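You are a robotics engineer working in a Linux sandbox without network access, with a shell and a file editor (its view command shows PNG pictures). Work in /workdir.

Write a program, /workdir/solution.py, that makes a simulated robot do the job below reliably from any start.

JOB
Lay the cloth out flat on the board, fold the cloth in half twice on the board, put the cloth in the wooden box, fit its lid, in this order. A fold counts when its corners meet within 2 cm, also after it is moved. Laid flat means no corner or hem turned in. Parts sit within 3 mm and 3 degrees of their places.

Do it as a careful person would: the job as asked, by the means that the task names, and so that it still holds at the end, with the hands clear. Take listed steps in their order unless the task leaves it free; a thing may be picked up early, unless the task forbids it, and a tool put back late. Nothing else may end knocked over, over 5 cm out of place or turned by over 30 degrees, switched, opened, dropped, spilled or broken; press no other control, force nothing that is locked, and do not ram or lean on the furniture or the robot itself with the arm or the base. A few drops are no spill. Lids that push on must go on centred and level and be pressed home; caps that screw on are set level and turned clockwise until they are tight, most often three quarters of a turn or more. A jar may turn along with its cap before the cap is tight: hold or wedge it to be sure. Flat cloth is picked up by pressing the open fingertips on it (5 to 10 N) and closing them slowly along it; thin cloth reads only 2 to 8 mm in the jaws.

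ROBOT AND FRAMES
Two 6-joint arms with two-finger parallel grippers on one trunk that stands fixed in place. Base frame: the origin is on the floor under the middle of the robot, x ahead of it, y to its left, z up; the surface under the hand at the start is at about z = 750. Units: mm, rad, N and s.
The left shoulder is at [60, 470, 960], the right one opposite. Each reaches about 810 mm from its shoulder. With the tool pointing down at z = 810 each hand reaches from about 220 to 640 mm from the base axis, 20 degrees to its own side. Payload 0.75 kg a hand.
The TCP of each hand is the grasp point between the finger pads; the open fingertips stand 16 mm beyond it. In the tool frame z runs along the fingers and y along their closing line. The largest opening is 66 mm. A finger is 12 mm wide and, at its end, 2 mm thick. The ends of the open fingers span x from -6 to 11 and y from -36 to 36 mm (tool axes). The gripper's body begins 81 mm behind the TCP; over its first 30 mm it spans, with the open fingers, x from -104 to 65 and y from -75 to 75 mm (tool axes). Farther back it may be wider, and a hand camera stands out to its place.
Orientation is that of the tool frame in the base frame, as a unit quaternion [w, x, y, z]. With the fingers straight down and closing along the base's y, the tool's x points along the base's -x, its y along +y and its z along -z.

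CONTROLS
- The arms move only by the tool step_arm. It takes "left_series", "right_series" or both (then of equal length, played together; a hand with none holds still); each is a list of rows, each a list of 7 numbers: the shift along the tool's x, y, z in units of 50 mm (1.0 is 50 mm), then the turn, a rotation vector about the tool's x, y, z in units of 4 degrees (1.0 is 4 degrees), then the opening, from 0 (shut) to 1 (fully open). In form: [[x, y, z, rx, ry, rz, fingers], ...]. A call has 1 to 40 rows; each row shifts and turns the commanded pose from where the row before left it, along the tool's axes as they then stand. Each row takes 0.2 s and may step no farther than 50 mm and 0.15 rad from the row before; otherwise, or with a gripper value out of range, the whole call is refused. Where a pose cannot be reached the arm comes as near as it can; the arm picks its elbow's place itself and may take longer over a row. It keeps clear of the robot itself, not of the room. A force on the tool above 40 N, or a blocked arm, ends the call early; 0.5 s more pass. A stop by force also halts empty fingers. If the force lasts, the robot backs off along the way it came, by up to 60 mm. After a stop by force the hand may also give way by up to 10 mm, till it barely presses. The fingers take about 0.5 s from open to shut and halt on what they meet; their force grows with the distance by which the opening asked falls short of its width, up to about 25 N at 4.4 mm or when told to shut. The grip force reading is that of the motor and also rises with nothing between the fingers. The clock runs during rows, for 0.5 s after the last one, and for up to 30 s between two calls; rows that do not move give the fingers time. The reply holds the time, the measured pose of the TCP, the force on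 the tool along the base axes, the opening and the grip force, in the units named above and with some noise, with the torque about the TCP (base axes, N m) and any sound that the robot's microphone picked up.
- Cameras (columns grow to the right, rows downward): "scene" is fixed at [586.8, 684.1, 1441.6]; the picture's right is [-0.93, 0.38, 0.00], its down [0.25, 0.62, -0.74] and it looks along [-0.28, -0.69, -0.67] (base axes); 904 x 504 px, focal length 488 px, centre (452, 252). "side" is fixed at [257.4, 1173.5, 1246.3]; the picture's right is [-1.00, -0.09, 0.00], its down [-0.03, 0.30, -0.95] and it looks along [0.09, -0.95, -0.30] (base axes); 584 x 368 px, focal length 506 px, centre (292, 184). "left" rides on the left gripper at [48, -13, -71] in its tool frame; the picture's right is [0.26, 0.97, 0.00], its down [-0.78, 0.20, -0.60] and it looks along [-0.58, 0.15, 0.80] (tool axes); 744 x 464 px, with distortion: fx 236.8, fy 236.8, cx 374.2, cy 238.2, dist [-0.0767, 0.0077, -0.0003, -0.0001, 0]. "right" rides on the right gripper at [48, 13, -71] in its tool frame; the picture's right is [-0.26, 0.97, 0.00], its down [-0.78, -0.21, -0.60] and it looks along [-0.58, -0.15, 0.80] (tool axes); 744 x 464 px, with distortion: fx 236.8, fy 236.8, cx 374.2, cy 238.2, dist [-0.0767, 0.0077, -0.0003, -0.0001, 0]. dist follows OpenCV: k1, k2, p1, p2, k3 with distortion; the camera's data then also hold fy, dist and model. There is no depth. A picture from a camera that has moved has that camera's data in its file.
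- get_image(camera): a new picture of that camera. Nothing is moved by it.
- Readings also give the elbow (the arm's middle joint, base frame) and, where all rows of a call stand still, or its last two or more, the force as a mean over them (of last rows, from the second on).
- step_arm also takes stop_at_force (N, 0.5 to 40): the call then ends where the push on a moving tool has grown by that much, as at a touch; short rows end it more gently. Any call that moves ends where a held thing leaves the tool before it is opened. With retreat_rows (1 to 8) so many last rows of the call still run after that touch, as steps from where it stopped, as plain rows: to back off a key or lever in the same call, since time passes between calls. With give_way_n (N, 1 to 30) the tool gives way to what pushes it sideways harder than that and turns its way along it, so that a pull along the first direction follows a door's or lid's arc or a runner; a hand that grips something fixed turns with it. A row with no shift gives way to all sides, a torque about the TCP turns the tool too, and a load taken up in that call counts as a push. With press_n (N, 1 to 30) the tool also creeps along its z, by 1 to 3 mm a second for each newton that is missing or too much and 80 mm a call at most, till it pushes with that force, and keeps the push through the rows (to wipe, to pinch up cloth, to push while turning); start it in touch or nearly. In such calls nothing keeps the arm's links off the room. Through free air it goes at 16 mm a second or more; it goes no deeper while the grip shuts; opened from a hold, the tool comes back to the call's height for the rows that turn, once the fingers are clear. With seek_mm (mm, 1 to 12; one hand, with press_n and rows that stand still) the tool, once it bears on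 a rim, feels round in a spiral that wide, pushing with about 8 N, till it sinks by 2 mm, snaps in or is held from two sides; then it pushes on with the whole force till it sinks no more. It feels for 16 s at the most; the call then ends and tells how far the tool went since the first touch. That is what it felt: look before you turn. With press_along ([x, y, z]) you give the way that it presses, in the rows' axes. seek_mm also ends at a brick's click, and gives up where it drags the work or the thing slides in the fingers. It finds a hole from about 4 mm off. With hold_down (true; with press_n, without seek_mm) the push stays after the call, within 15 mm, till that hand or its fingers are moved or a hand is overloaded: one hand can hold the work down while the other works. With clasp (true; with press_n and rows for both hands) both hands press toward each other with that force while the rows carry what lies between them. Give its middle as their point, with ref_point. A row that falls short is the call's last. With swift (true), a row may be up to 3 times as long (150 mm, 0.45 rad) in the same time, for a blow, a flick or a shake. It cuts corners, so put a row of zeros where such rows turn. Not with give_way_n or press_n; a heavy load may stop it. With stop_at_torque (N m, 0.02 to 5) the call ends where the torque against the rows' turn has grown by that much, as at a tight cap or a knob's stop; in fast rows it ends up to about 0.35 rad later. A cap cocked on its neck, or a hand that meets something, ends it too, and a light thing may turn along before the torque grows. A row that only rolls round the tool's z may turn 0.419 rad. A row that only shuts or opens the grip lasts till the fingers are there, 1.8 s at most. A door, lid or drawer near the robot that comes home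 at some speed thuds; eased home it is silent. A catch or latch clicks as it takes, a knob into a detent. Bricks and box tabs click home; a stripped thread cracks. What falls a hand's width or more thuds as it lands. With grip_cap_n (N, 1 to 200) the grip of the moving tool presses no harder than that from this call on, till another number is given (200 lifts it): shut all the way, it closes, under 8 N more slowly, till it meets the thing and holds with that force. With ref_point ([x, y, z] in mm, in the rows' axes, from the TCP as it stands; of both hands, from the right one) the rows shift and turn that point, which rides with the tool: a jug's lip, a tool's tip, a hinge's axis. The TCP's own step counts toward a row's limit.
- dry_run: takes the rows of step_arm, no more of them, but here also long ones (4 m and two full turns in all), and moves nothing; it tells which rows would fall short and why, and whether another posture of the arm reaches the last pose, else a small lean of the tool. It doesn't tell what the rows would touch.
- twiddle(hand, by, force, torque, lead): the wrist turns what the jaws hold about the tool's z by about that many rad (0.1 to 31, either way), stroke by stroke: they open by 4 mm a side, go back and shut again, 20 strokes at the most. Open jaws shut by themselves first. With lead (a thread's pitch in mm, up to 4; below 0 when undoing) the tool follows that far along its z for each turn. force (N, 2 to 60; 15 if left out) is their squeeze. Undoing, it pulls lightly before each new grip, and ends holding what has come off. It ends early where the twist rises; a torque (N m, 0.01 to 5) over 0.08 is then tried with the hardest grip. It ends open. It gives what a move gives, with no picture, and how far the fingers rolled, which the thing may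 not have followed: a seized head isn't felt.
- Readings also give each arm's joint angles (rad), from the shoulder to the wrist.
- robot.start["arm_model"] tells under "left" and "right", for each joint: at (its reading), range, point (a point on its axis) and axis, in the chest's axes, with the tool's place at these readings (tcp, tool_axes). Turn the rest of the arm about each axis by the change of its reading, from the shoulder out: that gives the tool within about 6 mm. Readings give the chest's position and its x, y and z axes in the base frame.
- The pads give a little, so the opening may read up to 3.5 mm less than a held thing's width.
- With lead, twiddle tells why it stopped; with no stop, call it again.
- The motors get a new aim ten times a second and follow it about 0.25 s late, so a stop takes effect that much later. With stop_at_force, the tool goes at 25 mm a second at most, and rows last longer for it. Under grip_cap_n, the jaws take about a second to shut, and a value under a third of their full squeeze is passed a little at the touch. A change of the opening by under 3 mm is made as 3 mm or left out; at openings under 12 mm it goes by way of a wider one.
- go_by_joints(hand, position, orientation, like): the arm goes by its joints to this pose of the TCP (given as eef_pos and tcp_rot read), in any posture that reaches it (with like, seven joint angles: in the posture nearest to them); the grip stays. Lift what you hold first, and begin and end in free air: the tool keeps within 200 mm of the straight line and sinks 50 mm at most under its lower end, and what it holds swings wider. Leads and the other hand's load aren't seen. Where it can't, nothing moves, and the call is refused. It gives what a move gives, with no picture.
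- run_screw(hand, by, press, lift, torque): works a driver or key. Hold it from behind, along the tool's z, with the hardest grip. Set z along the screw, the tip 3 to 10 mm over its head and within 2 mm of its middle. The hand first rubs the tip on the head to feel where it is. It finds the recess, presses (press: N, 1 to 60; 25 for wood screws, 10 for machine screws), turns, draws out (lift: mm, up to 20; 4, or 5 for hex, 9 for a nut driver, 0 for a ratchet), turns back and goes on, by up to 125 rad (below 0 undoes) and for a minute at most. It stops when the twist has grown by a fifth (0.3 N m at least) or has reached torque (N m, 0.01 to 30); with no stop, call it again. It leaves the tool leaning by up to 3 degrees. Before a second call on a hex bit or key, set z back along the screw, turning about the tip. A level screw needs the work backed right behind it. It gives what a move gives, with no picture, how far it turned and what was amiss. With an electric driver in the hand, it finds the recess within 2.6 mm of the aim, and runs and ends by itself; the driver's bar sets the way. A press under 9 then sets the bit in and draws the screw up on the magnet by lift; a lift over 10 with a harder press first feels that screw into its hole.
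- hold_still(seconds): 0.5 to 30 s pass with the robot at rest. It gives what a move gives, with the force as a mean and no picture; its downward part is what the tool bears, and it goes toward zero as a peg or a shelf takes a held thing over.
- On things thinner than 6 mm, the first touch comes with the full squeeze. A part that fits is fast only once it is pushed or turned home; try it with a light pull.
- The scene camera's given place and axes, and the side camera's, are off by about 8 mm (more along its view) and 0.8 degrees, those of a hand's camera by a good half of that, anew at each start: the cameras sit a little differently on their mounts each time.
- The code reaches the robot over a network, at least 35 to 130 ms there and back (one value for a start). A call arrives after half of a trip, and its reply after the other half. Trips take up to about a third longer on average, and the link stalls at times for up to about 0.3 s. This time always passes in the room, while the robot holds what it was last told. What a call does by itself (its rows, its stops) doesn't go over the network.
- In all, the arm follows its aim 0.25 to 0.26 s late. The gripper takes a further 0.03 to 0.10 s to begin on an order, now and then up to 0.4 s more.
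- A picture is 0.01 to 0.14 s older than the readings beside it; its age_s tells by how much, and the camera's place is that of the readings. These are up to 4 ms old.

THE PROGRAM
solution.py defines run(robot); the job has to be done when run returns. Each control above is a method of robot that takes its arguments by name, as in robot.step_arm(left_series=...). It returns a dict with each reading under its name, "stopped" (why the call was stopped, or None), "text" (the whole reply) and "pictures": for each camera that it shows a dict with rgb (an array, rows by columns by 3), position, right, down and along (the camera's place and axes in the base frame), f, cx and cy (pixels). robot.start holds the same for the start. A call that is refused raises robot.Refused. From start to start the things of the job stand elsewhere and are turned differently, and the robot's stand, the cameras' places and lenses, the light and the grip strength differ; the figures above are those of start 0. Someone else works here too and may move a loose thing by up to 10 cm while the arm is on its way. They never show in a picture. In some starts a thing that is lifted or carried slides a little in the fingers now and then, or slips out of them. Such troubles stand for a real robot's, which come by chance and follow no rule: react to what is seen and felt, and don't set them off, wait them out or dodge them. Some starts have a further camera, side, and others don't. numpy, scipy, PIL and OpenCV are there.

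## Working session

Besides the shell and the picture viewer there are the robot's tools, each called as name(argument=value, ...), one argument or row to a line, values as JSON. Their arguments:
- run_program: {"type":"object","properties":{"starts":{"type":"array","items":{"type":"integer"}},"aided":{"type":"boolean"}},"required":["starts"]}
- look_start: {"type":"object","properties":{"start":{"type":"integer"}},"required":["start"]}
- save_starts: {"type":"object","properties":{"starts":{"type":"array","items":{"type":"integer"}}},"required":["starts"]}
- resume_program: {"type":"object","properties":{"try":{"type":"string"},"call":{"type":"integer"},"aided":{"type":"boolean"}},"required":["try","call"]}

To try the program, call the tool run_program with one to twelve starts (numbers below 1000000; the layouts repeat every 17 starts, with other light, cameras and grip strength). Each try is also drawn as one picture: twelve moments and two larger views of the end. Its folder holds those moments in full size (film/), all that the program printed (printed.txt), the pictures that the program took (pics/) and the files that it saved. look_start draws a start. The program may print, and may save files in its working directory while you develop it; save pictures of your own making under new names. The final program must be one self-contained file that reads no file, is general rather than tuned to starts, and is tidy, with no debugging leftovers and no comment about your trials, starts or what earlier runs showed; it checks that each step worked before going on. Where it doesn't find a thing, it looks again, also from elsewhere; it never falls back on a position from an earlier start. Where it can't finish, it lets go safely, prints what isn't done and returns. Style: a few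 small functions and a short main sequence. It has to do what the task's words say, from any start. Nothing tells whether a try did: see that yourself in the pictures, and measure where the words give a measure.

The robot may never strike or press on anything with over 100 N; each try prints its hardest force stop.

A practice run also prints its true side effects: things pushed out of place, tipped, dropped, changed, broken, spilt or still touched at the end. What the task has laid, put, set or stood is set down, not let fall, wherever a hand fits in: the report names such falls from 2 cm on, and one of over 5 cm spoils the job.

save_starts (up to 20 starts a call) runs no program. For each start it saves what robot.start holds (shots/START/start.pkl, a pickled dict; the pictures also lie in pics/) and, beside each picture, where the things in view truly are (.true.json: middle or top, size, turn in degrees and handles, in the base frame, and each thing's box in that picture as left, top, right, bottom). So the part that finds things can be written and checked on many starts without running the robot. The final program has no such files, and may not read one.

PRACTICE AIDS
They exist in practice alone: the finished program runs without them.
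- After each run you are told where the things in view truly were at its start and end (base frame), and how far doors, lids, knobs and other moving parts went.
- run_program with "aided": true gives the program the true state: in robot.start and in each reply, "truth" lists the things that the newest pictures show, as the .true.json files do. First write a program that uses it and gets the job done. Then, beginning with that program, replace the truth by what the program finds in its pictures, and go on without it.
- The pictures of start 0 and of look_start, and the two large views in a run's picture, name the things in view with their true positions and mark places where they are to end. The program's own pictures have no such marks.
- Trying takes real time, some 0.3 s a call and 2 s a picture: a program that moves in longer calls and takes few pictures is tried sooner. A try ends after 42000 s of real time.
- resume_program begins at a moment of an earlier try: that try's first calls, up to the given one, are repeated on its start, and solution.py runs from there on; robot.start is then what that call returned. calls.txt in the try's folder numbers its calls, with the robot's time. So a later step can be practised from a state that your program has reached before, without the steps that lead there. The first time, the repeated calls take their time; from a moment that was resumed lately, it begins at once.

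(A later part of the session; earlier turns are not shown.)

```bash
cd /workdir && cat src/a_head.py src/b_arm.py src/c_view.py
```

```text
"""Spread a cloth on the board, fold it twice, put it in the wooden box and fit the lid.

Lengths are in mm and angles in rad, in the base frame. A hand's pose is the point between
its fingertips and the tool's rotation matrix.
"""
from collections import namedtuple
from itertools import combinations, permutations, product, zip_longest

import cv2
import numpy as np
from scipy import ndimage
from scipy.optimize import least_squares
from scipy.spatial.transform import Rotation

BOARD, BOARD_HEIGHT = 420.0, 6.0
CLOTH, CHECK = 315.0, 33.4
BOX, BOX_HEIGHT, BOX_FLOOR = 216.0, 45.0, 6.0
LID_HEIGHT, KNOB_HEIGHT = 14.0, 44.0
UPPER_ARM, FOREARM, HAND, FINGER = np.array([59.55, 0.0, 300.0]), 300.0, 215.7, 16.0
X, Y, UP = np.eye(3)
DEG, QUARTER = np.pi / 180, np.pi / 2

Square = namedtuple("Square", "centre yaw")
Corner = namedtuple("Corner", "score place inward")
Step = namedtuple("Step", "tip rot opening", defaults=(None, None, None))


class Trouble(Exception):
    """A step could not be done as planned."""


# ---------------------------------------------------------------- geometry

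def turn(vector):
    return cv2.Rodrigues(np.asarray(vector, float))[0]


def turn_between(first, second):
    return Rotation.from_matrix(first.T @ second).as_rotvec()


def length(vectors):
    return np.linalg.norm(vectors, axis=-1)


def mix(first, second, share):
    return first + (second - first) * share


def heading(angle):
    return np.array([np.cos(angle), np.sin(angle), 0.0])


def bearing(vector):
    return np.arctan2(vector[1], vector[0])


def wrap(angle, period=2 * np.pi):
    return (angle + period / 2) % period - period / 2


def pointing(yaw, lean=0.0):
    """Fingers down with the camera facing yaw, and the fingertips leant that way."""
    return turn(UP * yaw) @ turn(-Y * lean) @ np.diag([-1.0, 1.0, -1.0])


# ---------------------------------------------------------------- arms

class Arm:
    """Kinematics of one arm, with the errors of its joints, its foot and its camera."""

    SPREAD = np.r_[np.array([1, .5, .5, 3, 3, 4]) * DEG, 6, 4, 3, 6, 6, 6, [.5 * DEG] * 3, .01, 2, 2]
    BODY = np.array([(x, y * side, z) for side in (1, -1) for x, y, z in (
        (0, 40, 0), (0, 68, -80), (-30, 76, -97), (30, 76, -97), (-104, 25, -100), (68, 25, -90))])

    def __init__(self, name, reading):
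        self.name, self.side = name, 1 if name == "left" else -1
        self.shoulder = np.array([60.0, 470.0 * self.side, 960.0])
        self.error = np.zeros(len(self.SPREAD))
        self.read(reading)
        self.aim, self.opening = None, 1.0
        self.goal = Step(*self.pose())
        picture = reading["pictures"][name]
        self.mount = (self.goal.rot.T @ (picture["position"] - self.goal.tip),
                      self.goal.rot.T @ camera_axes(picture))

    def read(self, reading):
        self.joints = np.delete(reading[self.name + "_joint angles"], 2)
        self.joints[[0, 3, 5]] *= -self.side
        self.planned = self.joints
        self.width = reading[self.name + "_width"]
        self.squeeze = reading[self.name + "_grasp_force"]

    @property
    def holding(self):
        return self.opening == 0 and self.width > .7

    def forward(self, q):
        upper = turn(UP * q[0]) @ turn(Y * q[1])
        fore = upper @ turn(Y * (q[2] - QUARTER))
        rot = fore @ turn(X * q[3]) @ turn(Y * q[4]) @ turn(X * q[5]) @ turn(Y * QUARTER)
        return self.shoulder + upper @ UPPER_ARM + fore[:, 0] * FOREARM + rot[:, 2] * HAND, rot

    def pose(self, joints=None):
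        """The true pose at these joint readings."""
        tip, rot = self.forward((self.joints if joints is None else joints) + self.error[:6])
        return tip + self.error[6:9], rot

    def solve(self, tip, rot):
        """The joint readings at a true pose; NaN where it is too far."""
        wrist = tip - self.error[6:9] - rot[:, 2] * HAND - self.shoulder
        out, far, upper = length(wrist[:2]), length(wrist), length(UPPER_ARM)
        if far > upper + FOREARM:
            return np.full(6, np.nan)
        lean = np.arctan2(out, wrist[2])
        lean -= np.arccos((upper ** 2 + far ** 2 - FOREARM ** 2) / (2 * upper * far))
        dip = np.arctan2(upper * np.cos(lean) - wrist[2], out - upper * np.sin(lean))
        lean -= np.arctan2(UPPER_ARM[0], UPPER_ARM[2])
        m = (turn(UP * bearing(wrist)) @ turn(Y * dip)).T @ rot @ turn(-Y * QUARTER)
        return np.array([bearing(wrist), lean, dip - lean + QUARTER, np.arctan2(m[1, 0], -m[2, 0]),
                         np.arccos(m[0, 0]), np.arctan2(m[0, 1], m[0, 2])]) - self.error[:6]

    def reaches(self, tip, rot):
        """Whether the joints allow a pose and the hand keeps off the robot's base plate."""
        q = self.solve(tip, rot)
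        body = tip + self.BODY @ rot.T
        over_plate = (body[:, 0] < 178) & (abs(body[:, 1]) < 660) & (body[:, 2] < 842)
        return bool(q[1] < 1.17 and .2 < q[2] < 2.9 and abs(q[3]) < 1.9 and .25 < q[4] < 2.12
                    and abs(q[5]) < 2.85 and not over_plate.any())

    def step_to(self, tip, rot, opening=None):
        """A step to this pose, with the fingers leant outward as far as the arm's reach asks."""
        axis = heading(bearing(tip - self.shoulder) - QUARTER)
        for angle in np.arange(0, 76, 3) * DEG:
            if self.reaches(tip, turn(axis * angle) @ rot):
                return Step(tip, turn(axis * angle) @ rot, opening)
        raise Trouble(f"the {self.name} hand does not reach {np.round(tip)}")

    def level_step(self, tip, yaw, slack=0, least=0):
        """A step to tip with both fingertips level, facing within slack degrees of yaw; or None."""
        leans = range(least or -36, 40, 3)
        for lean, off in sorted(product(leans, range(-slack, slack + 1, 10)),
                                key=lambda choice: abs(choice[0] - 5) + abs(choice[1])):
            rot = pointing(yaw + off * DEG, lean * DEG)
            if all(self.reaches(tip + UP * up, rot) for up in (-8, 60)):
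                return Step(tip, rot)
        return None

    @staticmethod
    def lag(joints, motion):
        """How far friction and weight keep the joints behind their aim in a motion."""
        forward = np.array([.15, -.1 - .5 * joints[1], .13, .2, .13, .2])
        backward = -np.array([.15, 1.34 + 1.3 * joints[1], .9, .2, .35, .2])
        return mix(backward, forward, np.clip(.5 + motion / (.3 * DEG), 0, 1)) * DEG

    def rows(self, aims):
        """The rows of step_arm that lead through these joint angles."""
        poses = [self.forward(aim) for aim in aims]
        return np.array([[*(b - a - (b_rot - a_rot)[:, 2] * FINGER) @ a_rot / 50,
                          *turn_between(a_rot, b_rot) / (4 * DEG), self.opening]
                         for (a, a_rot), (b, b_rot) in zip(poses, poses[1:])])

    def rows_needed(self, step, speed):
        if step.tip is None:
            return 1
        rows = self.rows(np.linspace(self.planned, self.solve(step.tip, step.rot), 7))
        return int(6 * max(length(rows[:, :3]).max() * 250 / speed, length(rows[:, 3:6]).max() / 1.9) + 1.6)

    def rows_to(self, step, count):
        """Make a step the new goal. Gives its rows, which take up the lag as early as they can."""
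        opening, aims = self.opening, [self.aim] * (count + 1)
        self.opening = opening if step.opening is None else step.opening
        if step.tip is not None:
            start, self.planned, self.goal = self.planned, self.solve(step.tip, step.rot), step
            lags = self.aim - start, self.lag(self.planned, self.planned - start)
            for ramp in range(1, count + 1):
                aims = np.linspace(start, self.planned, count + 1)
                aims += mix(*lags, np.minimum(np.arange(count + 1) / ramp, 1)[:, None])
                if (length(self.rows(aims)[:, :6].reshape(-1, 2, 3)) < (1, 2.14)).all():
                    break
        self.aim, rows = aims[-1], self.rows(aims)
        rows[:, 6] = np.linspace(opening, self.opening, count + 1)[1:]
        return rows.tolist()

    def view(self, picture, joints=None):
        """A picture of this hand's camera, placed where the camera truly is."""
        tip, rot = self.pose(joints)
        place, axes = self.mount
        place = place + self.error[9:12]
        edges = [np.cross(Y, 12 * X - place)]
        edges += [np.cross([24, 0, 60], [8, 29 * side, 0] - place) * side for side in (1, -1)]
        return View(picture, tip + rot @ place, rot @ turn(self.error[12:15]) @ axes, self.error[15:],
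                    rot @ np.transpose(edges))


# ---------------------------------------------------------------- pictures

def camera_axes(picture):
    axes = np.column_stack([picture[key] for key in ("right", "down", "along")])
    return Rotation.from_matrix(axes).as_matrix()


def developed(picture):
    return dict(picture, smooth=cv2.GaussianBlur(picture["rgb"].astype(np.float32), (0, 0), .7) + 4)


def warmth(colours):
    """Clearly positive on wood and on the board, clearly negative on the blue table."""
    return np.log(colours[..., 0] / colours[..., 2])


class View:
    """A picture with the place, axes and lens of its camera."""

    def __init__(self, picture, place, axes, lens_error=(0, 0, 0), fingers=-np.outer(UP, [1, 1, 1])):
        self.image, self.place, self.axes, self.fingers = picture["smooth"], place, axes, fingers
        self.focal = np.array([picture["f"], picture.get("fy", picture["f"])]) * (1 + lens_error[0])
        self.middle = np.array([picture["cx"], picture["cy"]]) - .5 + lens_error[1:]
        self.distortion = np.array(picture.get("dist", np.zeros(5)), float)

    def pixels(self, points):
        seen = (points - self.place) @ self.axes
        x, y = np.moveaxis(seen[..., :2] / np.maximum(seen[..., 2:], 1.0), -1, 0)
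        k1, k2, p1, p2, k3 = self.distortion
        r2 = np.minimum(x * x + y * y, 9)
        scale = 1 + r2 * (k1 + r2 * (k2 + r2 * k3)) + 2 * (p1 * y + p2 * x) * (r2 < 9)
        return np.stack([x * scale + p2 * r2, y * scale + p1 * r2], -1) * self.focal + self.middle

    def colours(self, pixels):
        """Colours at a 2-D array of pixels; black outside the picture."""
        pixels = np.clip(pixels, -9, 4000).astype(np.float32)
        return cv2.remap(self.image, pixels, None, cv2.INTER_LINEAR, borderValue=(4, 4, 4))

    def shows(self, points):
        """Whether points are in the picture, and before the open fingers or between them."""
        pixels = self.pixels(points)
        inside = (pixels > 2) & (pixels < np.array(self.image.shape[1::-1]) - 3)
        free = (points - self.place) @ self.fingers > 0
        return inside.all(-1) & (free[..., 0] | free[..., 1:].all(-1))


def slab_outline(square, size, height, eye):
    """Points on the outline of a square slab as seen from eye, and the outline's direction there."""
    points, ways = [], []
    for out in (heading(square.yaw + k * QUARTER) for k in range(4)):
        middle, way = square.centre + out * size / 2, np.cross(UP, out)
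        middle = middle - UP * height * ((eye - middle) @ out > 0)
        points += [middle + way * size * share for share in np.linspace(-.46, .46, 24)]
        ways += [way] * 24
    return np.array(points), np.array(ways)


def find_edges(view, points, ways, reach):
    """Where brown first gives way to blue across an expected outline: found, pixels, normals."""
    pixels = view.pixels(points)
    along = view.pixels(points + ways) - pixels
    normals = along[:, ::-1] * [-1, 1] / (length(along)[:, None] + 1e-9)
    offsets = np.arange(-reach - 3, reach + 3.1, .5)
    colours = view.colours(pixels[:, None] + offsets[:, None] * normals[:, None])
    warm, tint = warmth(colours), colours[..., 0] - colours[..., 2]
    crossing = (warm[:, :-12] > .3) & (warm[:, 12:] < -.17)
    crossing &= np.arange(crossing.shape[1]) < crossing.argmax(1)[:, None] + 12
    fall = (tint[:, 4:-8] - tint[:, 8:-4]) * crossing
    first = fall.argmax(1)
    profile = np.take_along_axis(tint, first[:, None] + np.arange(13), 1)
    brown = np.clip((profile - profile[:, -1:]) / (profile[:, :1] - profile[:, -1:] + 1e-6), 0, 1)
    shift = offsets[first] + (brown.sum(1) - .5) / 2
    return fall.max(1) > 3, pixels + shift[:, None] * normals, normals


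def fit_outlines(model, size, reaches, extra=lambda: ()):
    """Fit the size unknowns of model, which gives (view, points, ways) for each picture.

    The unknowns are in units of their expected spread. Gives them and the edge points that agree.
    """
    def misses(x):
        return np.concatenate([((view.pixels(points) - pixels) * normals).sum(1)[found]
                               for (view, points, _), (found, pixels, normals) in zip(model(x), edges)])

    def cost(x):
        miss = misses(x) * 8 / reach
        return np.r_[np.sign(miss) * np.sqrt(np.log1p(miss ** 2)), extra(), x]

    x = np.zeros(size)
    for reach in reaches:
        edges = [find_edges(*outline, reach) for outline in model(x)]
        x = least_squares(cost, x, max_nfev=12).x
    return x, int((abs(misses(x)) < 1.5).sum())


def ground(centre, yaw, half, pitch):
    """A level grid of points; its first index runs along yaw and its second to the left of that."""
    line = np.arange(-half, half + 1, pitch, dtype=float)
    return centre + line[:, None, None] * heading(yaw) + line[:, None] * heading(yaw + QUARTER)


def find_square(view, around, half, size, allowed=lambda points: True):
    """The square of this size that is most brown within and most blue around, and its score."""
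    best, inner = (-np.inf, None), int(size / 5) | 1
    for yaw in np.arange(0, 90, 3) * DEG:
        points = ground(around, yaw, half, 5)
        colours = view.colours(view.pixels(points))
        brown = (warmth(colours) > .3) & (colours[..., 0] > 1.12 * colours[..., 1]) & allowed(points)
        blue = (warmth(colours) < -.17).astype(float)
        rim = [ndimage.uniform_filter(blue, n) * n * n for n in (inner + 6, inner)]
        score = ndimage.uniform_filter(brown - blue, inner) + .5 * (rim[0] - rim[1]) / (12 * inner + 36)
        if score.max() > best[0]:
            best = score.max(), Square(points.reshape(-1, 3)[score.argmax()], yaw)
    return best


def fingertip_pixels(views, expected):
    """The inner end of each open finger: the peak of what stays colourless in all these pictures."""
    colour = np.mean([np.ptp(view.image, axis=2) for view in views], 0)
    parts = ndimage.label(colour < .45 * np.median(colour[:150]))[0]
    across = (expected[1] - expected[0]) / length(expected[1] - expected[0])
    found = []
    for (column, row), inward in zip(expected.astype(int) - 45, (across, -across)):
        window = parts[row:row + 90, column:column + 90]
        finger = np.argwhere(window == np.bincount(window.ravel(), minlength=2)[1:].argmax() + 1)[:, ::-1]
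        if not len(finger):
            return None
        found.append(finger[(finger @ (across[::-1] * [1, -1] + .7 * inward)).argmax()] + (column, row))
    return np.array(found)
```

```bash
cd /workdir && cat src/d_rig.py src/e_sight.py
```

```text
# ---------------------------------------------------------------- moving

class Rig:
    """The robot: moves both arms together and takes pictures."""

    def __init__(self, robot):
        self.robot = robot
        self.arms = self.left, self.right = [Arm(name, robot.start) for name in ("left", "right")]
        self.scene_error, self.board = np.zeros(6), None

    def picture(self, camera):
        return developed(self.robot.get_image(camera=camera)["pictures"][camera])

    def scene(self, picture=None):
        picture = picture or self.picture("scene")
        return View(picture, picture["position"] + self.scene_error[:3],
                    turn(self.scene_error[3:]) @ camera_axes(picture))

    def look(self, arm):
        return arm.view(self.picture(arm.name))

    def read(self, reading):
        for arm in (self.left, self.right):
            arm.read(reading)
        return reading["stopped"]

    def anchor(self, arm):
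        """Rows count from the commanded pose: make that the pose at which the hand stands."""
        arm.aim = arm.joints + arm.lag(arm.joints, 0)
        tip, rot = arm.forward(arm.aim)
        like = np.insert(arm.aim * np.where([1, 0, 0, 1, 0, 1], -arm.side, 1), 2, 0)
        try:
            self.read(self.robot.go_by_joints(
                hand=arm.name, position=(tip - rot[:, 2] * FINGER).tolist(), like=like.tolist(),
                orientation=np.roll(Rotation.from_matrix(rot).as_quat(), 1).tolist()))
        except self.robot.Refused as refusal:
            print("going on from the pose as read:", refusal)

    def move(self, paths, speed=220.0, tries=3, **options):
        """Take each hand along its steps, all in time with each other."""
        loaded = [arm for arm in paths if arm.holding and all(not step.opening for step in paths[arm])]
        for arm, steps in paths.items():
            if any(step.tip is not None and np.isnan(arm.solve(*step[:2])).any() for step in steps):
                raise Trouble(f"the way is out of the {arm.name} hand's reach")
            if arm.aim is None:
                self.anchor(arm)
        rows = {arm: [] for arm in paths}
        for steps in zip_longest(*paths.values(), fillvalue=Step()):
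            count = max(arm.rows_needed(step, speed) for arm, step in zip(paths, steps))
            for arm, step in zip(paths, steps):
                rows[arm] += arm.rows_to(step, count)
        for first in range(0, len(rows[arm]), 40):
            series = {arm.name + "_series": rows[arm][first:first + 40] for arm in paths}
            stopped = self.read(self.robot.step_arm(**series, **options))
            if stopped:
                break
        if not stopped and not options and any(abs(arm.aim - arm.joints).max() > 3.2 * DEG for arm in paths):
            stopped = "a hand fell short"
        if stopped or options:
            for arm in paths:
                arm.aim, arm.goal = None, Step(*arm.pose())
        if not all(arm.holding for arm in loaded):
            raise Trouble("a hand lost its hold")
        if stopped:
            # The stop for a lost load also comes when only a loose layer of cloth leaves the fingers.
            if tries == 1 or not ("left the tool" in stopped or "fell short" in stopped):
                raise Trouble(stopped)
            passed = np.argmin([length(step.tip - arm.goal.tip) for step in paths[arm] if step.tip is not None] or 0)
            self.move({arm: steps[passed:] for arm, steps in paths.items()}, speed, tries - 1)

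    def carry(self, *targets, speed=200.0, **options):
        """Take the hands through these targets as if a bar joined them."""
        arms = list(targets[0])
        paths = {arm: [] for arm in arms}
        for start, end in zip([{arm: arm.goal for arm in arms}, *targets], targets):
            tips = np.array([[target[arm].tip for arm in arms] for target in (start, end)])
            middles = tips.mean(1)
            spokes = tips - middles[:, None]
            swing = wrap(bearing(spokes[1, 0]) - bearing(spokes[0, 0]))
            for share in np.linspace(0, 1, int(length(tips[1] - tips[0]).max() / 60) + 2)[1:]:
                for arm, first, last in zip(arms, *spokes):
                    spoke = turn(UP * swing * share) @ mix(first, turn(-UP * swing) @ last, share)
                    rot = start[arm].rot @ turn(turn_between(start[arm].rot, end[arm].rot) * share)
                    paths[arm].append(arm.step_to(mix(*middles, share) + spoke, rot))
        self.move(paths, speed, **options)

    def press(self, arms, force, openings, back=0.0, along=None, **options):
        """Press down, or along a way in the tool's axes, while the fingers go through these openings."""
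        rots = [arm.pose()[1] for arm in arms]
        shifts = [heading(bearing(arm.shoulder - arm.goal.tip)) @ rot * back / 50 / len(openings)
                  for arm, rot in zip(arms, rots)]
        series = {arm.name + "_series": [[*shift.tolist(), 0, 0, 0, float(opening)] for opening in openings]
                  for arm, shift in zip(arms, shifts)}
        along = -np.mean(rots, 0)[2] if along is None else along
        stopped = self.read(self.robot.step_arm(**series, press_n=force, press_along=along.tolist(), **options))
        for arm in arms:
            arm.aim, arm.goal, arm.opening = None, Step(*arm.pose()), openings[-1]
        return stopped

    def rise(self, arm):
        """A step straight up, clear of what stands on the table."""
        return arm.step_to(arm.goal.tip + UP * max(self.board.centre[2] + 120 - arm.goal.tip[2], 0), arm.goal.rot)

    def park(self, arms):
        """Take these hands out of the way, each to its own side."""
        if arms:
            self.move({arm: [self.rise(arm), arm.step_to(arm.shoulder + [300, 60 * arm.side, 70], pointing(0))]
                       for arm in arms})

    def grip(self, arms, opening):
        self.move({arm: [Step(opening=opening)] for arm in arms})


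def on_board(board, ahead, left, up=0.0):
    """A point given from the middle of the board, along its sides."""
    return board.centre + turn(UP * board.yaw) @ np.array([ahead, left, up], float)


def calibrate(rig):
    """Find the board, and fit the errors of the arms and cameras to its edges seen from many sides."""
    scene = rig.picture("scene")
    score, rough = find_square(rig.scene(scene), np.array([400.0, -150.0, 746.0]), 850, BOARD)
    if score < .7:
        raise Trouble("the board is not in view")
    rough = Square(rough.centre, wrap(rough.yaw + 20 * DEG, QUARTER) - 20 * DEG)
    rig.arms = [arm for arm in rig.arms if length(rough.centre - arm.shoulder) < 900]
    shots = []
    for ahead, out, up, yaw, lean in ((-60, 230, 260, 30, -10), (-90, 190, 150, -10, -5), (0, 330, 230, 85, 5),
                                      (90, 270, 190, 130, 5), (40, 200, 290, 80, -5)):
        rig.move({arm: [arm.step_to(on_board(rough, ahead, out * arm.side, up),
                                    pointing(rough.yaw - yaw * DEG * arm.side, lean * DEG), 1.0), Step(), Step()]
                  for arm in rig.arms})
        shots += [(arm, rig.picture(arm.name), arm.joints) for arm in rig.arms]

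    def finger_ends(arm):
        picture, joints = next(shot[1:] for shot in shots if shot[0] is arm)
        tip, rot = arm.pose(joints)
        return arm.view(picture, joints).pixels(tip + np.array([[8, -33.4, 0], [8, 33.4, 0]]) @ rot.T)

    def finger_misses():
        return 2 * np.ravel([finger_ends(arm) - seen for arm, seen in ends.items() if seen is not None])

    def model(x):
        rig.board = Square(rough.centre + x[:3] * 25, rough.yaw + x[3] * 3 * DEG)
        rig.scene_error = x[4:10] * np.repeat([10, .8 * DEG], 3)
        for arm, error in zip(rig.arms, x[10:].reshape(len(rig.arms), -1)):
            arm.error = error * Arm.SPREAD
        views = [rig.scene(scene)] + [arm.view(picture, joints) for arm, picture, joints in shots]
        return [(view, *slab_outline(rig.board, BOARD, BOARD_HEIGHT, view.place)) for view in views]

    ends = {arm: fingertip_pixels([arm.view(*shot[1:]) for shot in shots if shot[0] is arm], finger_ends(arm))
            for arm in rig.arms}
    x, agreeing = fit_outlines(model, 10 + len(Arm.SPREAD) * len(rig.arms), (45, 25, 10, 4), finger_misses)
    model(x)
    if agreeing < 25 * len(shots):
        raise Trouble("the cameras do not agree on the board")


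# ---------------------------------------------------------------- seeing the cloth

class Cloth:
    """The cloth as seen from above: a level grid with its footprint and its red lines."""

    HALF, PITCH = 300, 2.0

    def __init__(self, views, around, board):
        self.points = ground(np.r_[around[:2], board.centre[2] + 2], 0, self.HALF, self.PITCH)
        shown = np.array([view.shows(self.points) for view in views])
        colours = np.array([view.colours(view.pixels(self.points)) for view in views])
        pale = np.array([self.pale(view, seen, board) for view, seen in zip(views, colours)])
        allowed = (self.points[..., 0] > 150) | (abs(self.points[..., 1]) > 680)
        allowed &= (abs((self.points - board.centre) @ turn(UP * board.yaw)) < (280, 590, 9)).all(-1)
        parts = ndimage.label(ndimage.binary_opening(
            (pale | ~shown).all(0) & shown.any(0) & allowed, np.ones((3, 3))))[0]
        largest = parts == np.bincount(parts.ravel(), minlength=2)[1:].argmax() + 1
        self.mask = ndimage.binary_fill_holes(ndimage.binary_closing(largest, np.ones((3, 3))))
        self.whole = ndimage.binary_erosion(shown.any(0), iterations=3)[self.mask].all()
        self.cells = self.points[self.mask]
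        self.share = len(self.cells) * (self.PITCH / CLOTH) ** 2
        nearest = (np.array([length(self.points - view.place) for view in views]) + 1e4 * ~shown).argmin(0)
        self.outline = np.choose(nearest, pale) & ndimage.binary_dilation(self.mask, iterations=10) | self.mask
        red = np.choose(nearest, np.log(colours[..., 0] / colours[..., 1]))
        inner = ndimage.binary_erosion(self.mask, iterations=2).astype(float)
        self.red = inner * (red - ndimage.gaussian_filter(red * inner, 6)
                            / (ndimage.gaussian_filter(inner, 6) + 1e-6))

    @staticmethod
    def pale(view, colours, board):
        """Which colours are neither blue like the table nor as dark or as yellow as the board."""
        brown = view.colours(view.pixels(ground(*board, BOARD / 2 - 6, 6)))
        brown = brown[(warmth(brown) > .33) & (brown[..., 0] > np.maximum(1.17 * brown[..., 1], 70))]
        _, board_green, board_blue = np.median(brown, 0) if len(brown) > 200 else (130, 100, 75)
        green, blue = colours[..., 1], colours[..., 2]
        warm = warmth(colours) > -.12
        bright = blue > np.maximum(1.25 * board_blue, .58 * ndimage.maximum_filter(blue * warm, 7))
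        return ndimage.binary_closing(warm & bright & (green / blue < .96 * board_green / board_blue))

    def at(self, layer, points):
        cells = (np.asarray(points) - self.points[0, 0])[..., :2] / self.PITCH
        return ndimage.map_coordinates(layer.astype(float), np.moveaxis(cells, -1, 0), order=1)

    def chord(self, point, way):
        """The middle and the length of the cloth along the line through point."""
        steps = np.arange(-400.0, 400.0)
        cover = self.at(self.mask, point + np.outer(steps, way))
        return point + way * (steps @ cover) / (cover.sum() + 1e-6), cover.sum()

    def frame(self, near):
        """The rectangle around the cloth: its middle, its yaw nearest to near, and its two sizes."""
        middle, sizes, angle = cv2.minAreaRect(self.cells[:, :2].astype(np.float32))
        quarters = round((near - angle * DEG) / QUARTER)
        return np.r_[middle, self.cells[0, 2]], angle * DEG + quarters * QUARTER, np.roll(sizes, quarters)

    def corners(self):
        """Places where the outline is square, best first; true corners have red lines along both hems."""
        def match(layer, kernel):
            return cv2.filter2D(layer.astype(np.float32), -1, kernel.astype(np.float32))

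        offsets, angles, scores = ground(np.zeros(3), 0, 66, self.PITCH), np.arange(0, 360, 6) * DEG, []
        for angle in angles:
            u, v = offsets @ heading(angle - QUARTER / 2), offsets @ heading(angle + QUARTER / 2)
            depth, near = np.minimum(u, v), np.maximum(u, v) < 44
            patch = near & (depth > 5)
            lines = np.exp(-((u - 24) / 6) ** 2) + np.exp(-((v - 24) / 6) ** 2)
            lines = patch * (lines - lines[patch].mean()) / lines[patch].std() / patch.sum()
            bands = [[near & side & (abs(depth - middle) < 5) for middle in (6, -7)] for side in (u < v, v < u)]
            shape = np.minimum(*(match(self.mask, within / within.sum()) - match(self.outline, beyond / beyond.sum())
                                 for within, beyond in bands))
            likeness = match(self.red, lines) / np.sqrt(abs(match(self.red ** 2, patch / patch.sum())) + 2e-5)
            scores.append(np.maximum(shape, 0) ** 2 * (.5 + .6 * np.maximum(likeness, 0)))
        best, angle = np.max(scores, 0), angles[np.argmax(scores, 0)]
        peaks = (best == ndimage.maximum_filter(best, 25)) & (best > .15)
        return sorted(map(Corner, best[peaks], self.points[peaks], angle[peaks]), key=lambda c: -c.score)


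def lookout(arm, centre):
    """A pose from which this hand's camera sees the surroundings of centre, clear of the fingers."""
    for back, off in product(range(190, 600, 50), (90, 75, 60, 45)):
        yaw, lean = -arm.side * off * DEG, np.arctan2(back + 160, 440) - 22 * DEG
        tip, rot = centre - heading(yaw) * back + UP * 370, pointing(yaw, lean) @ turn(UP * arm.side * 10 * DEG)
        if arm.reaches(tip, rot):
            return Step(tip, rot, 1.0)
    raise Trouble(f"the {arm.name} hand cannot look at {np.round(centre)}")


def survey(rig, centre):
    """Lift the hands and take a picture of centre with each of them."""
    rig.move({arm: [rig.rise(arm), lookout(arm, centre), Step()] for arm in rig.arms})
    return [rig.look(arm) for arm in rig.arms]


def find_cloth(rig, expected):
    """Look for the cloth where it is expected, then all along the table."""
    for centre in (expected, *(on_board(rig.board, 0, left) for left in (0, 360, -250))):
        for _ in range(2):
            cloth = Cloth(survey(rig, centre), centre, rig.board)
            if cloth.share < .07:
                break
            if cloth.whole:
                return cloth
            centre = cloth.cells.mean(0)
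        else:
            return cloth
    raise Trouble("the cloth is not in view")
```

```bash
cd /workdir && cat src/f_cloth.py src/g_fold.py dev/spy.py dev/e16.py dev/e17.py dev/e10.py mk.py
```

```text
# ---------------------------------------------------------------- handling the cloth

def apart(holds):
    """Whether two hands at these poses keep off each other."""
    (first, first_rot, _), (second, second_rot, _) = holds.values()
    way = heading(bearing(second - first))
    body = np.vstack([Arm.BODY, [(side * 45, 0, -HAND) for side in (1, -1)]])
    return (body @ first_rot.T @ way).max() - (body @ second_rot.T @ way).min() + 20 < length(second - first)


def pinch(rig, holds, opening, force=8):
    """Press the open fingertips on the cloth and close them slowly."""
    rig.park([arm for arm in rig.arms if arm not in holds])
    rig.move({arm: [arm.step_to(hold.tip + UP * 110, hold.rot, opening)] for arm, hold in holds.items()})
    for tilt in (0, 1.5 * DEG, -1.5 * DEG):
        rig.move({arm: [Step(hold.tip + UP * up, hold.rot @ turn(X * tilt)) for up in (50, 20, 7)]
                  for arm, hold in holds.items()}, 130)
        rig.press(holds, force, [opening] * 8, back=.45 * force)
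        stopped = rig.press(holds, force, [*np.arange(opening - .06, .17, -.06), 0.0, 0.0], grip_cap_n=22)
        for squeeze in (23, 24):
            if stopped or min(arm.squeeze for arm in holds) < 12:
                stopped = rig.press(holds, 8, [0.0] * 3, grip_cap_n=squeeze)
        holds = {arm: hold for arm, hold in holds.items() if not arm.holding}
        if not holds:
            return
        rig.move({arm: [arm.step_to(arm.goal.tip + UP * 30, hold.rot), Step(opening=opening)]
                  for arm, hold in holds.items()})
    raise Trouble("the fingers did not catch the cloth")


def let_go(rig):
    """Lower what is still held to the table, and open the hands."""
    loaded = [arm for arm in rig.arms if arm.holding and arm.goal.tip[2] > rig.board.centre[2] + 40]
    if loaded:
        rig.park([arm for arm in rig.arms if arm not in loaded])
        middle = np.mean([arm.goal.tip for arm in loaded], 0)
        rig.carry({arm: Step(arm.goal.tip - middle + work_place(rig) + UP * 25, arm.goal.rot) for arm in loaded})
    rig.grip(rig.arms, 1.0)


def lay_down(rig, ends, way, drop):
    """Trail the hanging cloth onto the board along way, till the hands are at ends."""
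    def shifted(back, up):
        return {arm: Step(end.tip - way * back * drop + UP * up * drop, end.rot) for arm, end in ends.items()}

    rig.carry(shifted(1.25, 1.15))
    rig.carry(*(shifted(*point) for point in ((1.18, 1.0), (.8, .86), (.45, .66), (.15, .36), (0, 0))), speed=160)


def shake_out(rig, corners):
    """Hang the cloth from one hand and lay it down lengthwise. Gives where it then lies."""
    for corner, arm in product(corners, rig.arms):
        tip = corner.place + heading(corner.inward) * 30
        if hold := arm.level_step(tip, bearing(tip - arm.shoulder), 30):
            break
    else:
        raise Trouble("the cloth is out of reach")
    end = Step(np.array([350.0, 290.0 * arm.side, rig.board.centre[2] + 10]), pointing(-arm.side * 45 * DEG))
    pinch(rig, {arm: hold}, .55)
    rig.carry({arm: Step(tip + UP * 330, hold.rot)})
    lay_down(rig, {arm: end}, Y * arm.side, 365)
    rig.press([arm], 3, np.linspace(.2, .56, 4))
    return end.tip - Y * arm.side * 150


def pair_rating(first, second):
    """Corners far apart are good to hold, and those at the two ends of one hem are best."""
    span, way = length(second.place - first.place), bearing(second.place - first.place)
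    turns = np.array([wrap(first.inward - way), -wrap(second.inward - way - np.pi)])
    askew = min(abs(turns - side * QUARTER / 2).max() for side in (1, -1))
    hem = np.clip(1.5 - askew / (30 * DEG), 0, 1) * (220 < span < CLOTH + 15)
    return (first.score + second.score) * (1 + .5 * hem) + min(span, 280) / 280


def corner_holds(rig, cloth, corners):
    """Poses of both hands at the best pair of corners that they reach, or None."""
    for first, second in sorted(combinations(corners, 2), key=lambda pair: -pair_rating(*pair))[:8]:
        tips = [corner.place + heading(corner.inward) * 35 for corner in (first, second)]
        if length(second.place - first.place) > CLOTH + 15:
            # Off the diagonal, the two other corners come to lie apart.
            hems = [heading(first.inward + side * QUARTER / 2) for side in (1, -1)]
            tips[0] = tips[0] + 55 * max(hems, key=lambda hem: cloth.at(
                cloth.mask, mix(first.place, tips[0], .3) + np.outer(np.arange(0, 110, 5), hem)).sum())
        for left, right in sorted(permutations(tips), key=lambda order: order[1][1]):
            holds = {rig.left: rig.left.level_step(left, bearing(right - left), 90),
                     rig.right: rig.right.level_step(right, bearing(left - right), 90)}
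            if left[1] > right[1] - 80 and all(holds.values()) and apart(holds):
                return holds
    return None


def work_place(rig):
    """The middle of the cloth's place on the board, drawn toward where both hands reach best."""
    toward = turn(-UP * rig.board.yaw) @ (np.array([405.0, 0, 0]) - rig.board.centre)
    return on_board(rig.board, *np.clip(toward[:2], -28, 28))


def stretch_out(rig, cloth, holds):
    """Hang the cloth between both hands, draw it taut and lay it on the board. Gives where it then lies."""
    left, right = (hold.tip for hold in holds.values())
    swing = wrap(rig.board.yaw + QUARTER - bearing(left - right))
    way = heading(rig.board.yaw) * np.sign(np.cross(left - right, cloth.cells.mean(0) - right)[2])
    yaws = {arm: bearing(hold.rot[:, 1]) - QUARTER + swing for arm, hold in holds.items()}
    across, place = heading(rig.board.yaw + QUARTER), work_place(rig)
    pinch(rig, holds, .55)
    rig.carry({arm: Step(hold.tip + UP * 150, hold.rot) for arm, hold in holds.items()},
              {arm: Step(place + across * arm.side * (length(left - right) / 2 - 5) + UP * 320,
                         pointing(rig.board.yaw - arm.side * QUARTER, 12 * DEG)) for arm in holds})
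    rig.press(holds, 2, [0.0] * 3, along=turn(Y * 12 * DEG) @ X)
    span = min(length(rig.left.goal.tip - rig.right.goal.tip) - 6, 380)
    rig.robot.say('span', int(length(left - right)), int(span), [arm.width for arm in holds])
    ends = {arm: place + way * 115 + across * arm.side * span / 2 + UP * 10 for arm in holds}
    ends = {arm: arm.level_step(tip, yaws[arm], 40) or Step(tip, pointing(yaws[arm])) for arm, tip in ends.items()}
    lay_down(rig, ends, way, min(CLOTH ** 2 / (span + 50) - 42, 280))
    rig.robot.say('laid')
    rig.press(holds, 3, np.linspace(.2, .56, 4))
    return place


def fold_in_half(rig, cloth, layers, place):
    """Lift the cloth by both ends of its near edge, lay its lower half down and bring the edge back over it."""
    middle, yaw, sizes = cloth.frame(rig.board.yaw)
    way, across = heading(yaw), heading(yaw + QUARTER)
    bite, opening = (14, .66) if layers == 1 else (16, .72)
    holds, insets = {}, {}
    for arm in rig.arms:
        side, insets[arm] = across * arm.side, 14 if layers == 1 or arm is rig.left else 20
        near, width = cloth.chord(middle - way * (sizes[0] / 2 - 35), across)
        mid, size = cloth.chord(near + side * (width / 2 - insets[arm]), way)
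        holds[arm] = arm.level_step(mid - way * (size / 2 - bite), yaw - arm.side * QUARTER, least=9 if layers == 1 else 30)
        if not holds[arm]:
            raise Trouble("the fold is out of reach")
    pinch(rig, holds, opening, 4 + 4 * layers)
    rig.robot.both('pinched')
    span = length(rig.left.goal.tip - rig.right.goal.tip)
    flap = 31
    drop = CLOTH - flap

    def at(ahead, up):
        return {arm: Step(place + way * ahead + across * arm.side * span / 2 + UP * up, hold.rot)
                for arm, hold in holds.items()}

    rig.carry({arm: Step(hold.tip + UP * 120, hold.rot) for arm, hold in holds.items()}, at(-160, drop + 40))
    rig.robot.both('hanging')
    rig.carry(at(-145, drop), at(-60, 250), at(20, 200), at(90, 140), at(150, 75), speed=130)
    rig.robot.both('half')
    rig.carry(at(110, 85), at(60, 92), at(10, 78), speed=120)
    rig.robot.both('back')
    c = rig.robot.corners() + rig.board.centre - np.array(rig.robot.T['board']['top'])
    c = c[np.argsort(c[:, 2])[:2]]
    c[:, 2] = place[2]
    ends = {arm: c[(c @ across * arm.side).argmax()] - across * arm.side * insets[arm] for arm in holds}
    if layers == 2:
        ends[rig.left] = c.mean(0) - across * insets[rig.left]
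        ends[rig.right] = ends[rig.left] - across * span
    rig.carry(*({arm: Step(ends[arm] + way * (flap - beyond) + UP * up, hold.rot) for arm, hold in holds.items()}
                for beyond, up in ((-15, 42), (4, 22), (7, 12))), speed=60)
    rig.robot.both('laid')
    rig.grip(holds, 1.0)
    rig.move({arm: [Step(arm.goal.tip + UP * 60, arm.goal.rot)] for arm in holds})
    rig.robot.both('open')


def turn_strip(rig, cloth, goal):
    """Press on both ends of the folded cloth and slide it round by a quarter turn."""
    middle, yaw, sizes = cloth.frame(rig.board.yaw)

    def ends(centre, yaw, up):
        return {arm: Step(centre + turn(UP * yaw) @ [0, arm.side * 120, up], pointing(yaw - arm.side * QUARTER, 5 * DEG))
                for arm in rig.arms}

    rig.move({arm: [arm.step_to(*step[:2], 1.0)] for arm, step in ends(middle, yaw, 110).items()})
    rig.carry(ends(middle, yaw, 16), speed=130)
    rig.press(rig.arms, 6, [1.0] * 10)
    rig.carry(*(ends(mix(middle, goal, min(share * 2.5, 1)), mix(yaw, rig.board.yaw - QUARTER, share), 2)
                for share in (.2, .4, .6, .8, 1)), speed=60, press_n=6)
    rig.robot.both('slid')


import pickle, time, sys
np.set_printoptions(precision=1, suppress=True, linewidth=220)
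class Spy:
    """dev wrapper: logs each call"""
    def __init__(s,robot):
        s.r=robot; s.Refused=robot.Refused; s.start=dict(robot.start); s.T={}; s.n=CALL0; s.t0=time.time(); s.rig=None; s.log=open('log.txt','w'); s.pk=open('views.pkl','wb'); s.t=0; s.marks={}
        s.start['pictures']=dict(s.start.get('pictures',{})); s.note(s.start)
        for h in ('left','right'):
            if h not in s.start['pictures']: s.start['pictures'][h]=s.get_image(camera=h)['pictures'][h]
    def note(s,r):
        for t in r.get('truth',[]): s.T[t['name']]=t
    def where(s):
        f=sys._getframe(2); o=[]
        while f and f.f_code.co_name!='run':
            if f.f_code.co_name not in('move','picture','<listcomp>','<dictcomp>','call','main'): o.append(f.f_code.co_name)
            f=f.f_back
        return '/'.join(o[::-1])
    def cloth(s):
        t=s.T.get('cloth'); return f"{np.array(t['own_corners']).astype(int).tolist()} open={t['lies_open']} top={t['top_z']}" if t else ''
    def corners(s): return np.array(s.T['cloth']['own_corners'])
    def state(s):
        g=s.rig; return dict(err={a.name:a.error.tolist() for a in (g.left,g.right)},mount={a.name:[m.tolist() for m in a.mount] for a in (g.left,g.right)},scene=g.scene_error.tolist(),board=g.board and [g.board.centre.tolist(),float(g.board.yaw)],arms=[a.name for a in g.arms])
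    def get_image(s,camera):
        r=s.r.get_image(camera=camera); s.n+=1; s.note(r); w=s.where(); print(s.n,'pic',camera,w,file=s.log,flush=True)
        if s.rig and s.rig.board:
            p=dict(r['pictures'][camera]); p['rgb']=cv2.imencode('.jpg',p['rgb'],[1,97,cv2.IMWRITE_JPEG_SAMPLING_FACTOR,cv2.IMWRITE_JPEG_SAMPLING_FACTOR_444])[1]
            pickle.dump(dict(n=s.n,cam=camera,where=w,pic=p,q={a.name:a.joints for a in (s.rig.left,s.rig.right)},w={a.name:a.width for a in (s.rig.left,s.rig.right)},T=dict(s.T),state=s.state()),s.pk); s.pk.flush()
        return r
    def __getattr__(s,name):
        def call(**k):
            r=getattr(s.r,name)(**k); s.n+=1; s.note(r); s.t=r.get('time_s',s.t); o=f"{s.n} {name if name!='step_arm' else ''} {s.where()} t={s.t} {r.get('stopped') or ''}"
            for a in (s.rig.left,s.rig.right):
                if (a.name+'_series' in k or k.get('hand')==a.name) and name!='dry_run':
                    a.read(r); o+=f"\n     {a.name[0]} {a.pose()[0]} e={a.pose()[0]-a.goal.tip} F={r[a.name+'_force']} w={a.width} g={a.squeeze}"
            x=[l for l in r.get('text','').split('\n') if l.strip() and not l.startswith(('left_','right_','time_s','chest','truth','stopped','left joints','right joints','stops so'))]
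            if x: o+='\n     TEXT '+' | '.join(x)[:300]
            d=s.gap()
            if d<45: o+=f'\n     NEAR {d:.0f}'
            c=s.cloth()
            if c!=s.marks.get('c'): o+='\n     cloth '+c; s.marks['c']=c
            for x in r:
                if 'sound' in x or 'heard' in x: o+=f'\n     {x} {r[x]}'
            print(o,file=s.log,flush=True); return r
        return call
    def gap(s):
        P=[]
        for a in (s.rig.left,s.rig.right):
            t,R=a.pose(); w=t-R[:,2]*HAND; e=a.shoulder+turn(UP*a.joints[0])@turn(Y*a.joints[1])@UPPER_ARM
            P.append(np.vstack([t+Arm.BODY@R.T,np.linspace(t,w,6),np.linspace(w,e,8)]))
        return length(P[0][:,None]-P[1]).min()
    def both(s,tag):
        for a in s.rig.arms: s.rig.look(a)
        s.rig.scene(); s.say(tag,[(a.width,a.pose()[0].round()) for a in s.rig.arms])
    def say(s,*a):
        print(f'#{s.n} t={s.t} real={time.time()-s.t0:.0f}',*a,s.cloth(),flush=True); print('##',*a,file=s.log,flush=True)
def attach(spy,rig):
    spy.rig=rig
    if STATE and spy.start['time_s']>0:
        for a in (rig.left,rig.right):
            a.error=np.array(STATE['err'][a.name]); a.mount=tuple(np.array(m) for m in STATE['mount'][a.name]); a.goal=Step(*a.pose()); a.opening=0.0 if a.squeeze>2 else min(1.,a.width/66)
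        rig.scene_error=np.array(STATE['scene']); rig.board=Square(np.array(STATE['board'][0]),STATE['board'][1]); rig.arms=[a for a in rig.arms if a.name in STATE['arms']]
    return rig
def carry_fold(rig, cloth):
    middle, yaw, sizes = cloth.frame(rig.board.yaw)
    way, across = heading(yaw), heading(yaw + QUARTER)
    holds, targets = {}, {}
    for arm in rig.arms:
        side, inset = across * arm.side, 14 if arm is rig.left else 20
        near, width = cloth.chord(middle - way * (sizes[0] / 2 - 35), across)
        mid, size = cloth.chord(near + side * (width / 2 - inset), way)
        holds[arm] = arm.level_step(mid - way * (size / 2 - BITE), yaw - arm.side * QUARTER, least=30)
    pinch(rig, holds, .72, 12)
    rig.robot.both('pinched')
    c = rig.robot.corners() + rig.board.centre - np.array(rig.robot.T['board']['top']); c=c[np.argsort(c[:,0])[2:]].mean(0); c[2]=middle[2]
    D=c-across*14-holds[rig.left].tip
    def over(share, up, short=44):
        return {arm: Step(h.tip + (D - way * short)*share + UP * up, h.rot) for arm, h in holds.items()}
    for w in ((.12,35),(.3,75),(.53,90),(.78,70),(1,28)): rig.carry(over(*w), speed=120); rig.robot.both(w)
    rig.grip(holds, 1.)
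    rig.carry(over(1, 70))
    rig.robot.both('open')
    rig.grip(holds, .1)
    rig.carry(over(1, 70,60),over(1, 12, 60), over(1, 10, 3), speed=60)
    rig.press(holds, 6, [.1] * 8)
    rig.carry(over(1, 70, 3))
    rig.robot.both('pat')
BITE=16
def run(robot):
    spy=Spy(robot); rig=attach(spy,Rig(spy)); B=rig.board; P=work_place(rig)
    cloth=find_cloth(rig,P)
    m,yaw,sz=cloth.frame(B.yaw); a=rig.right; rig.park([rig.left])
    for d in (-115,-83,-17,17,83,115):
        c,w=cloth.chord(m+heading(yaw)*d,heading(yaw+QUARTER)); h=a.level_step(c-heading(yaw+QUARTER)*(w/2-6),yaw+QUARTER)
        rig.move({a:[Step(h.tip+UP*45,h.rot,1.),Step(h.tip+UP*15,h.rot),Step(h.tip-UP*9,h.rot),Step(),Step(h.tip+UP*45,h.rot)]},150); spy.say(d)
    cloth=find_cloth(rig,P); spy.say('creased',cloth.frame(B.yaw))
    carry_fold(rig,cloth)
    cloth=find_cloth(rig,P); spy.say('fold2',cloth.frame(B.yaw))
def true_sq(rig,name,up):
    s=rig.robot; t=s.T[name]; c=np.array(t['centre'])+rig.board.centre-np.array(s.T['board']['top']); c[2]=rig.board.centre[2]-6+up
    return Square(c,wrap(t['yaw']*DEG,QUARTER))
def run(robot):
    spy=Spy(robot); rig=attach(spy,Rig(spy)); B=rig.board; a=rig.right
    cloth=find_cloth(rig,work_place(rig)+X*80); rig.scene(); box=true_sq(rig,'wooden box',45)
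    m,yaw,sz=cloth.frame(B.yaw); way=heading(yaw); mid,size=cloth.chord(m,way)
    hold=a.level_step(mid-way*(size/2-9),yaw+QUARTER)
    pinch(rig,{a:hold},.6); spy.both('pinched')
    def at(ahead,left,up,sw=1): return {a:Step(on_board(box,ahead,left,up-39),pointing(mix(yaw+QUARTER,box.yaw+np.pi,sw),5*DEG))}
    loc=(hold.tip-box.centre)@turn(UP*box.yaw)
    rig.carry(at(loc[0]*.5,loc[1]-10,25,.25),at(0,loc[1]-50,25,.65),at(-10,200,30),at(0,150,60),speed=80); spy.both('before')
    rig.carry(at(0,40,60),speed=80); spy.both('over')
    rig.carry(at(0,-40,50),at(0,-70,35),speed=80); spy.both('in')
    rig.carry(at(0,-68,12),speed=80); rig.grip([a],.4); rig.carry(at(0,-68,80)); spy.both('open')
    survey(rig,box.centre*[1,0,1]-Y*250); rig.scene()
    for c in (box.centre,true_sq(rig,'wooden lid',14).centre):
        rig.move({a:[a.step_to(c-X*60+UP*190,pointing(0,-15*DEG),1.)]}); rig.look(a)
    spy.say('end')
def true_corners(rig):
    s=rig.robot; return s.corners()+rig.board.centre-np.array(s.T['board']['top'])
def run(robot):
    spy=Spy(robot); rig=attach(spy,Rig(spy)); calibrate(rig); B=rig.board
    at=on_board(B,0,360)
    try:
      for k in range(6):
        cloth=find_cloth(rig,at); C=cloth.corners(); c=true_corners(rig); sides=length(c-np.roll(c,1,0))
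        spy.say(k,'share',round(cloth.share,2),'sides',sides.round(),[(round(float(x.score),2),int(length((c-x.place)[:,:2]).argmin()),int(length((c-x.place)[:,:2]).min())) for x in C[:6]])
        if sides.min()>306 and cloth.share>.93: break
        H=corner_holds(rig,cloth,C[:7]) if np.ptp(cloth.cells,axis=0).max()>240 else None
        if H: spy.say('holds',[(int(length((c-h.tip)[:,:2]).argmin()),int(length((c-h.tip)[:,:2]).min())) for h in H.values()])
        try: at=cloth.cells.mean(0); at=stretch_out(rig,cloth,H) if H else shake_out(rig,C)
        except Trouble as t: spy.say('TROUBLE',str(t)[:80],[a.width for a in rig.arms]); let_go(rig)
    except Exception: import traceback; spy.say(traceback.format_exc())
    print(' '*3000)
#!/usr/bin/env python3
"""mk.py exp.py [try call]: src/*.py + spy + exp -> solution.py (state of the calibration taken from that try)"""
import sys,glob,pickle,py_compile,os
os.chdir('/workdir')
def views(d):
    f=open(f'/workdir/runs/{d}/views.pkl','rb')
    while True:
        try: yield pickle.load(f)
        except EOFError: return
if __name__=='__main__':
    st=next(views(sys.argv[2]))['state'] if len(sys.argv)>2 else None
    open('solution.py','w').write(''.join(open(f).read() for f in sorted(glob.glob('src/*.py')))+f'\nSTATE={st!r}\nCALL0={sys.argv[3] if st else 0}\n'+open('dev/spy.py').read()+''.join(open(f).read() for f in sys.argv[1].split('+')))
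    py_compile.compile('solution.py',doraise=True); os.system('date')
```

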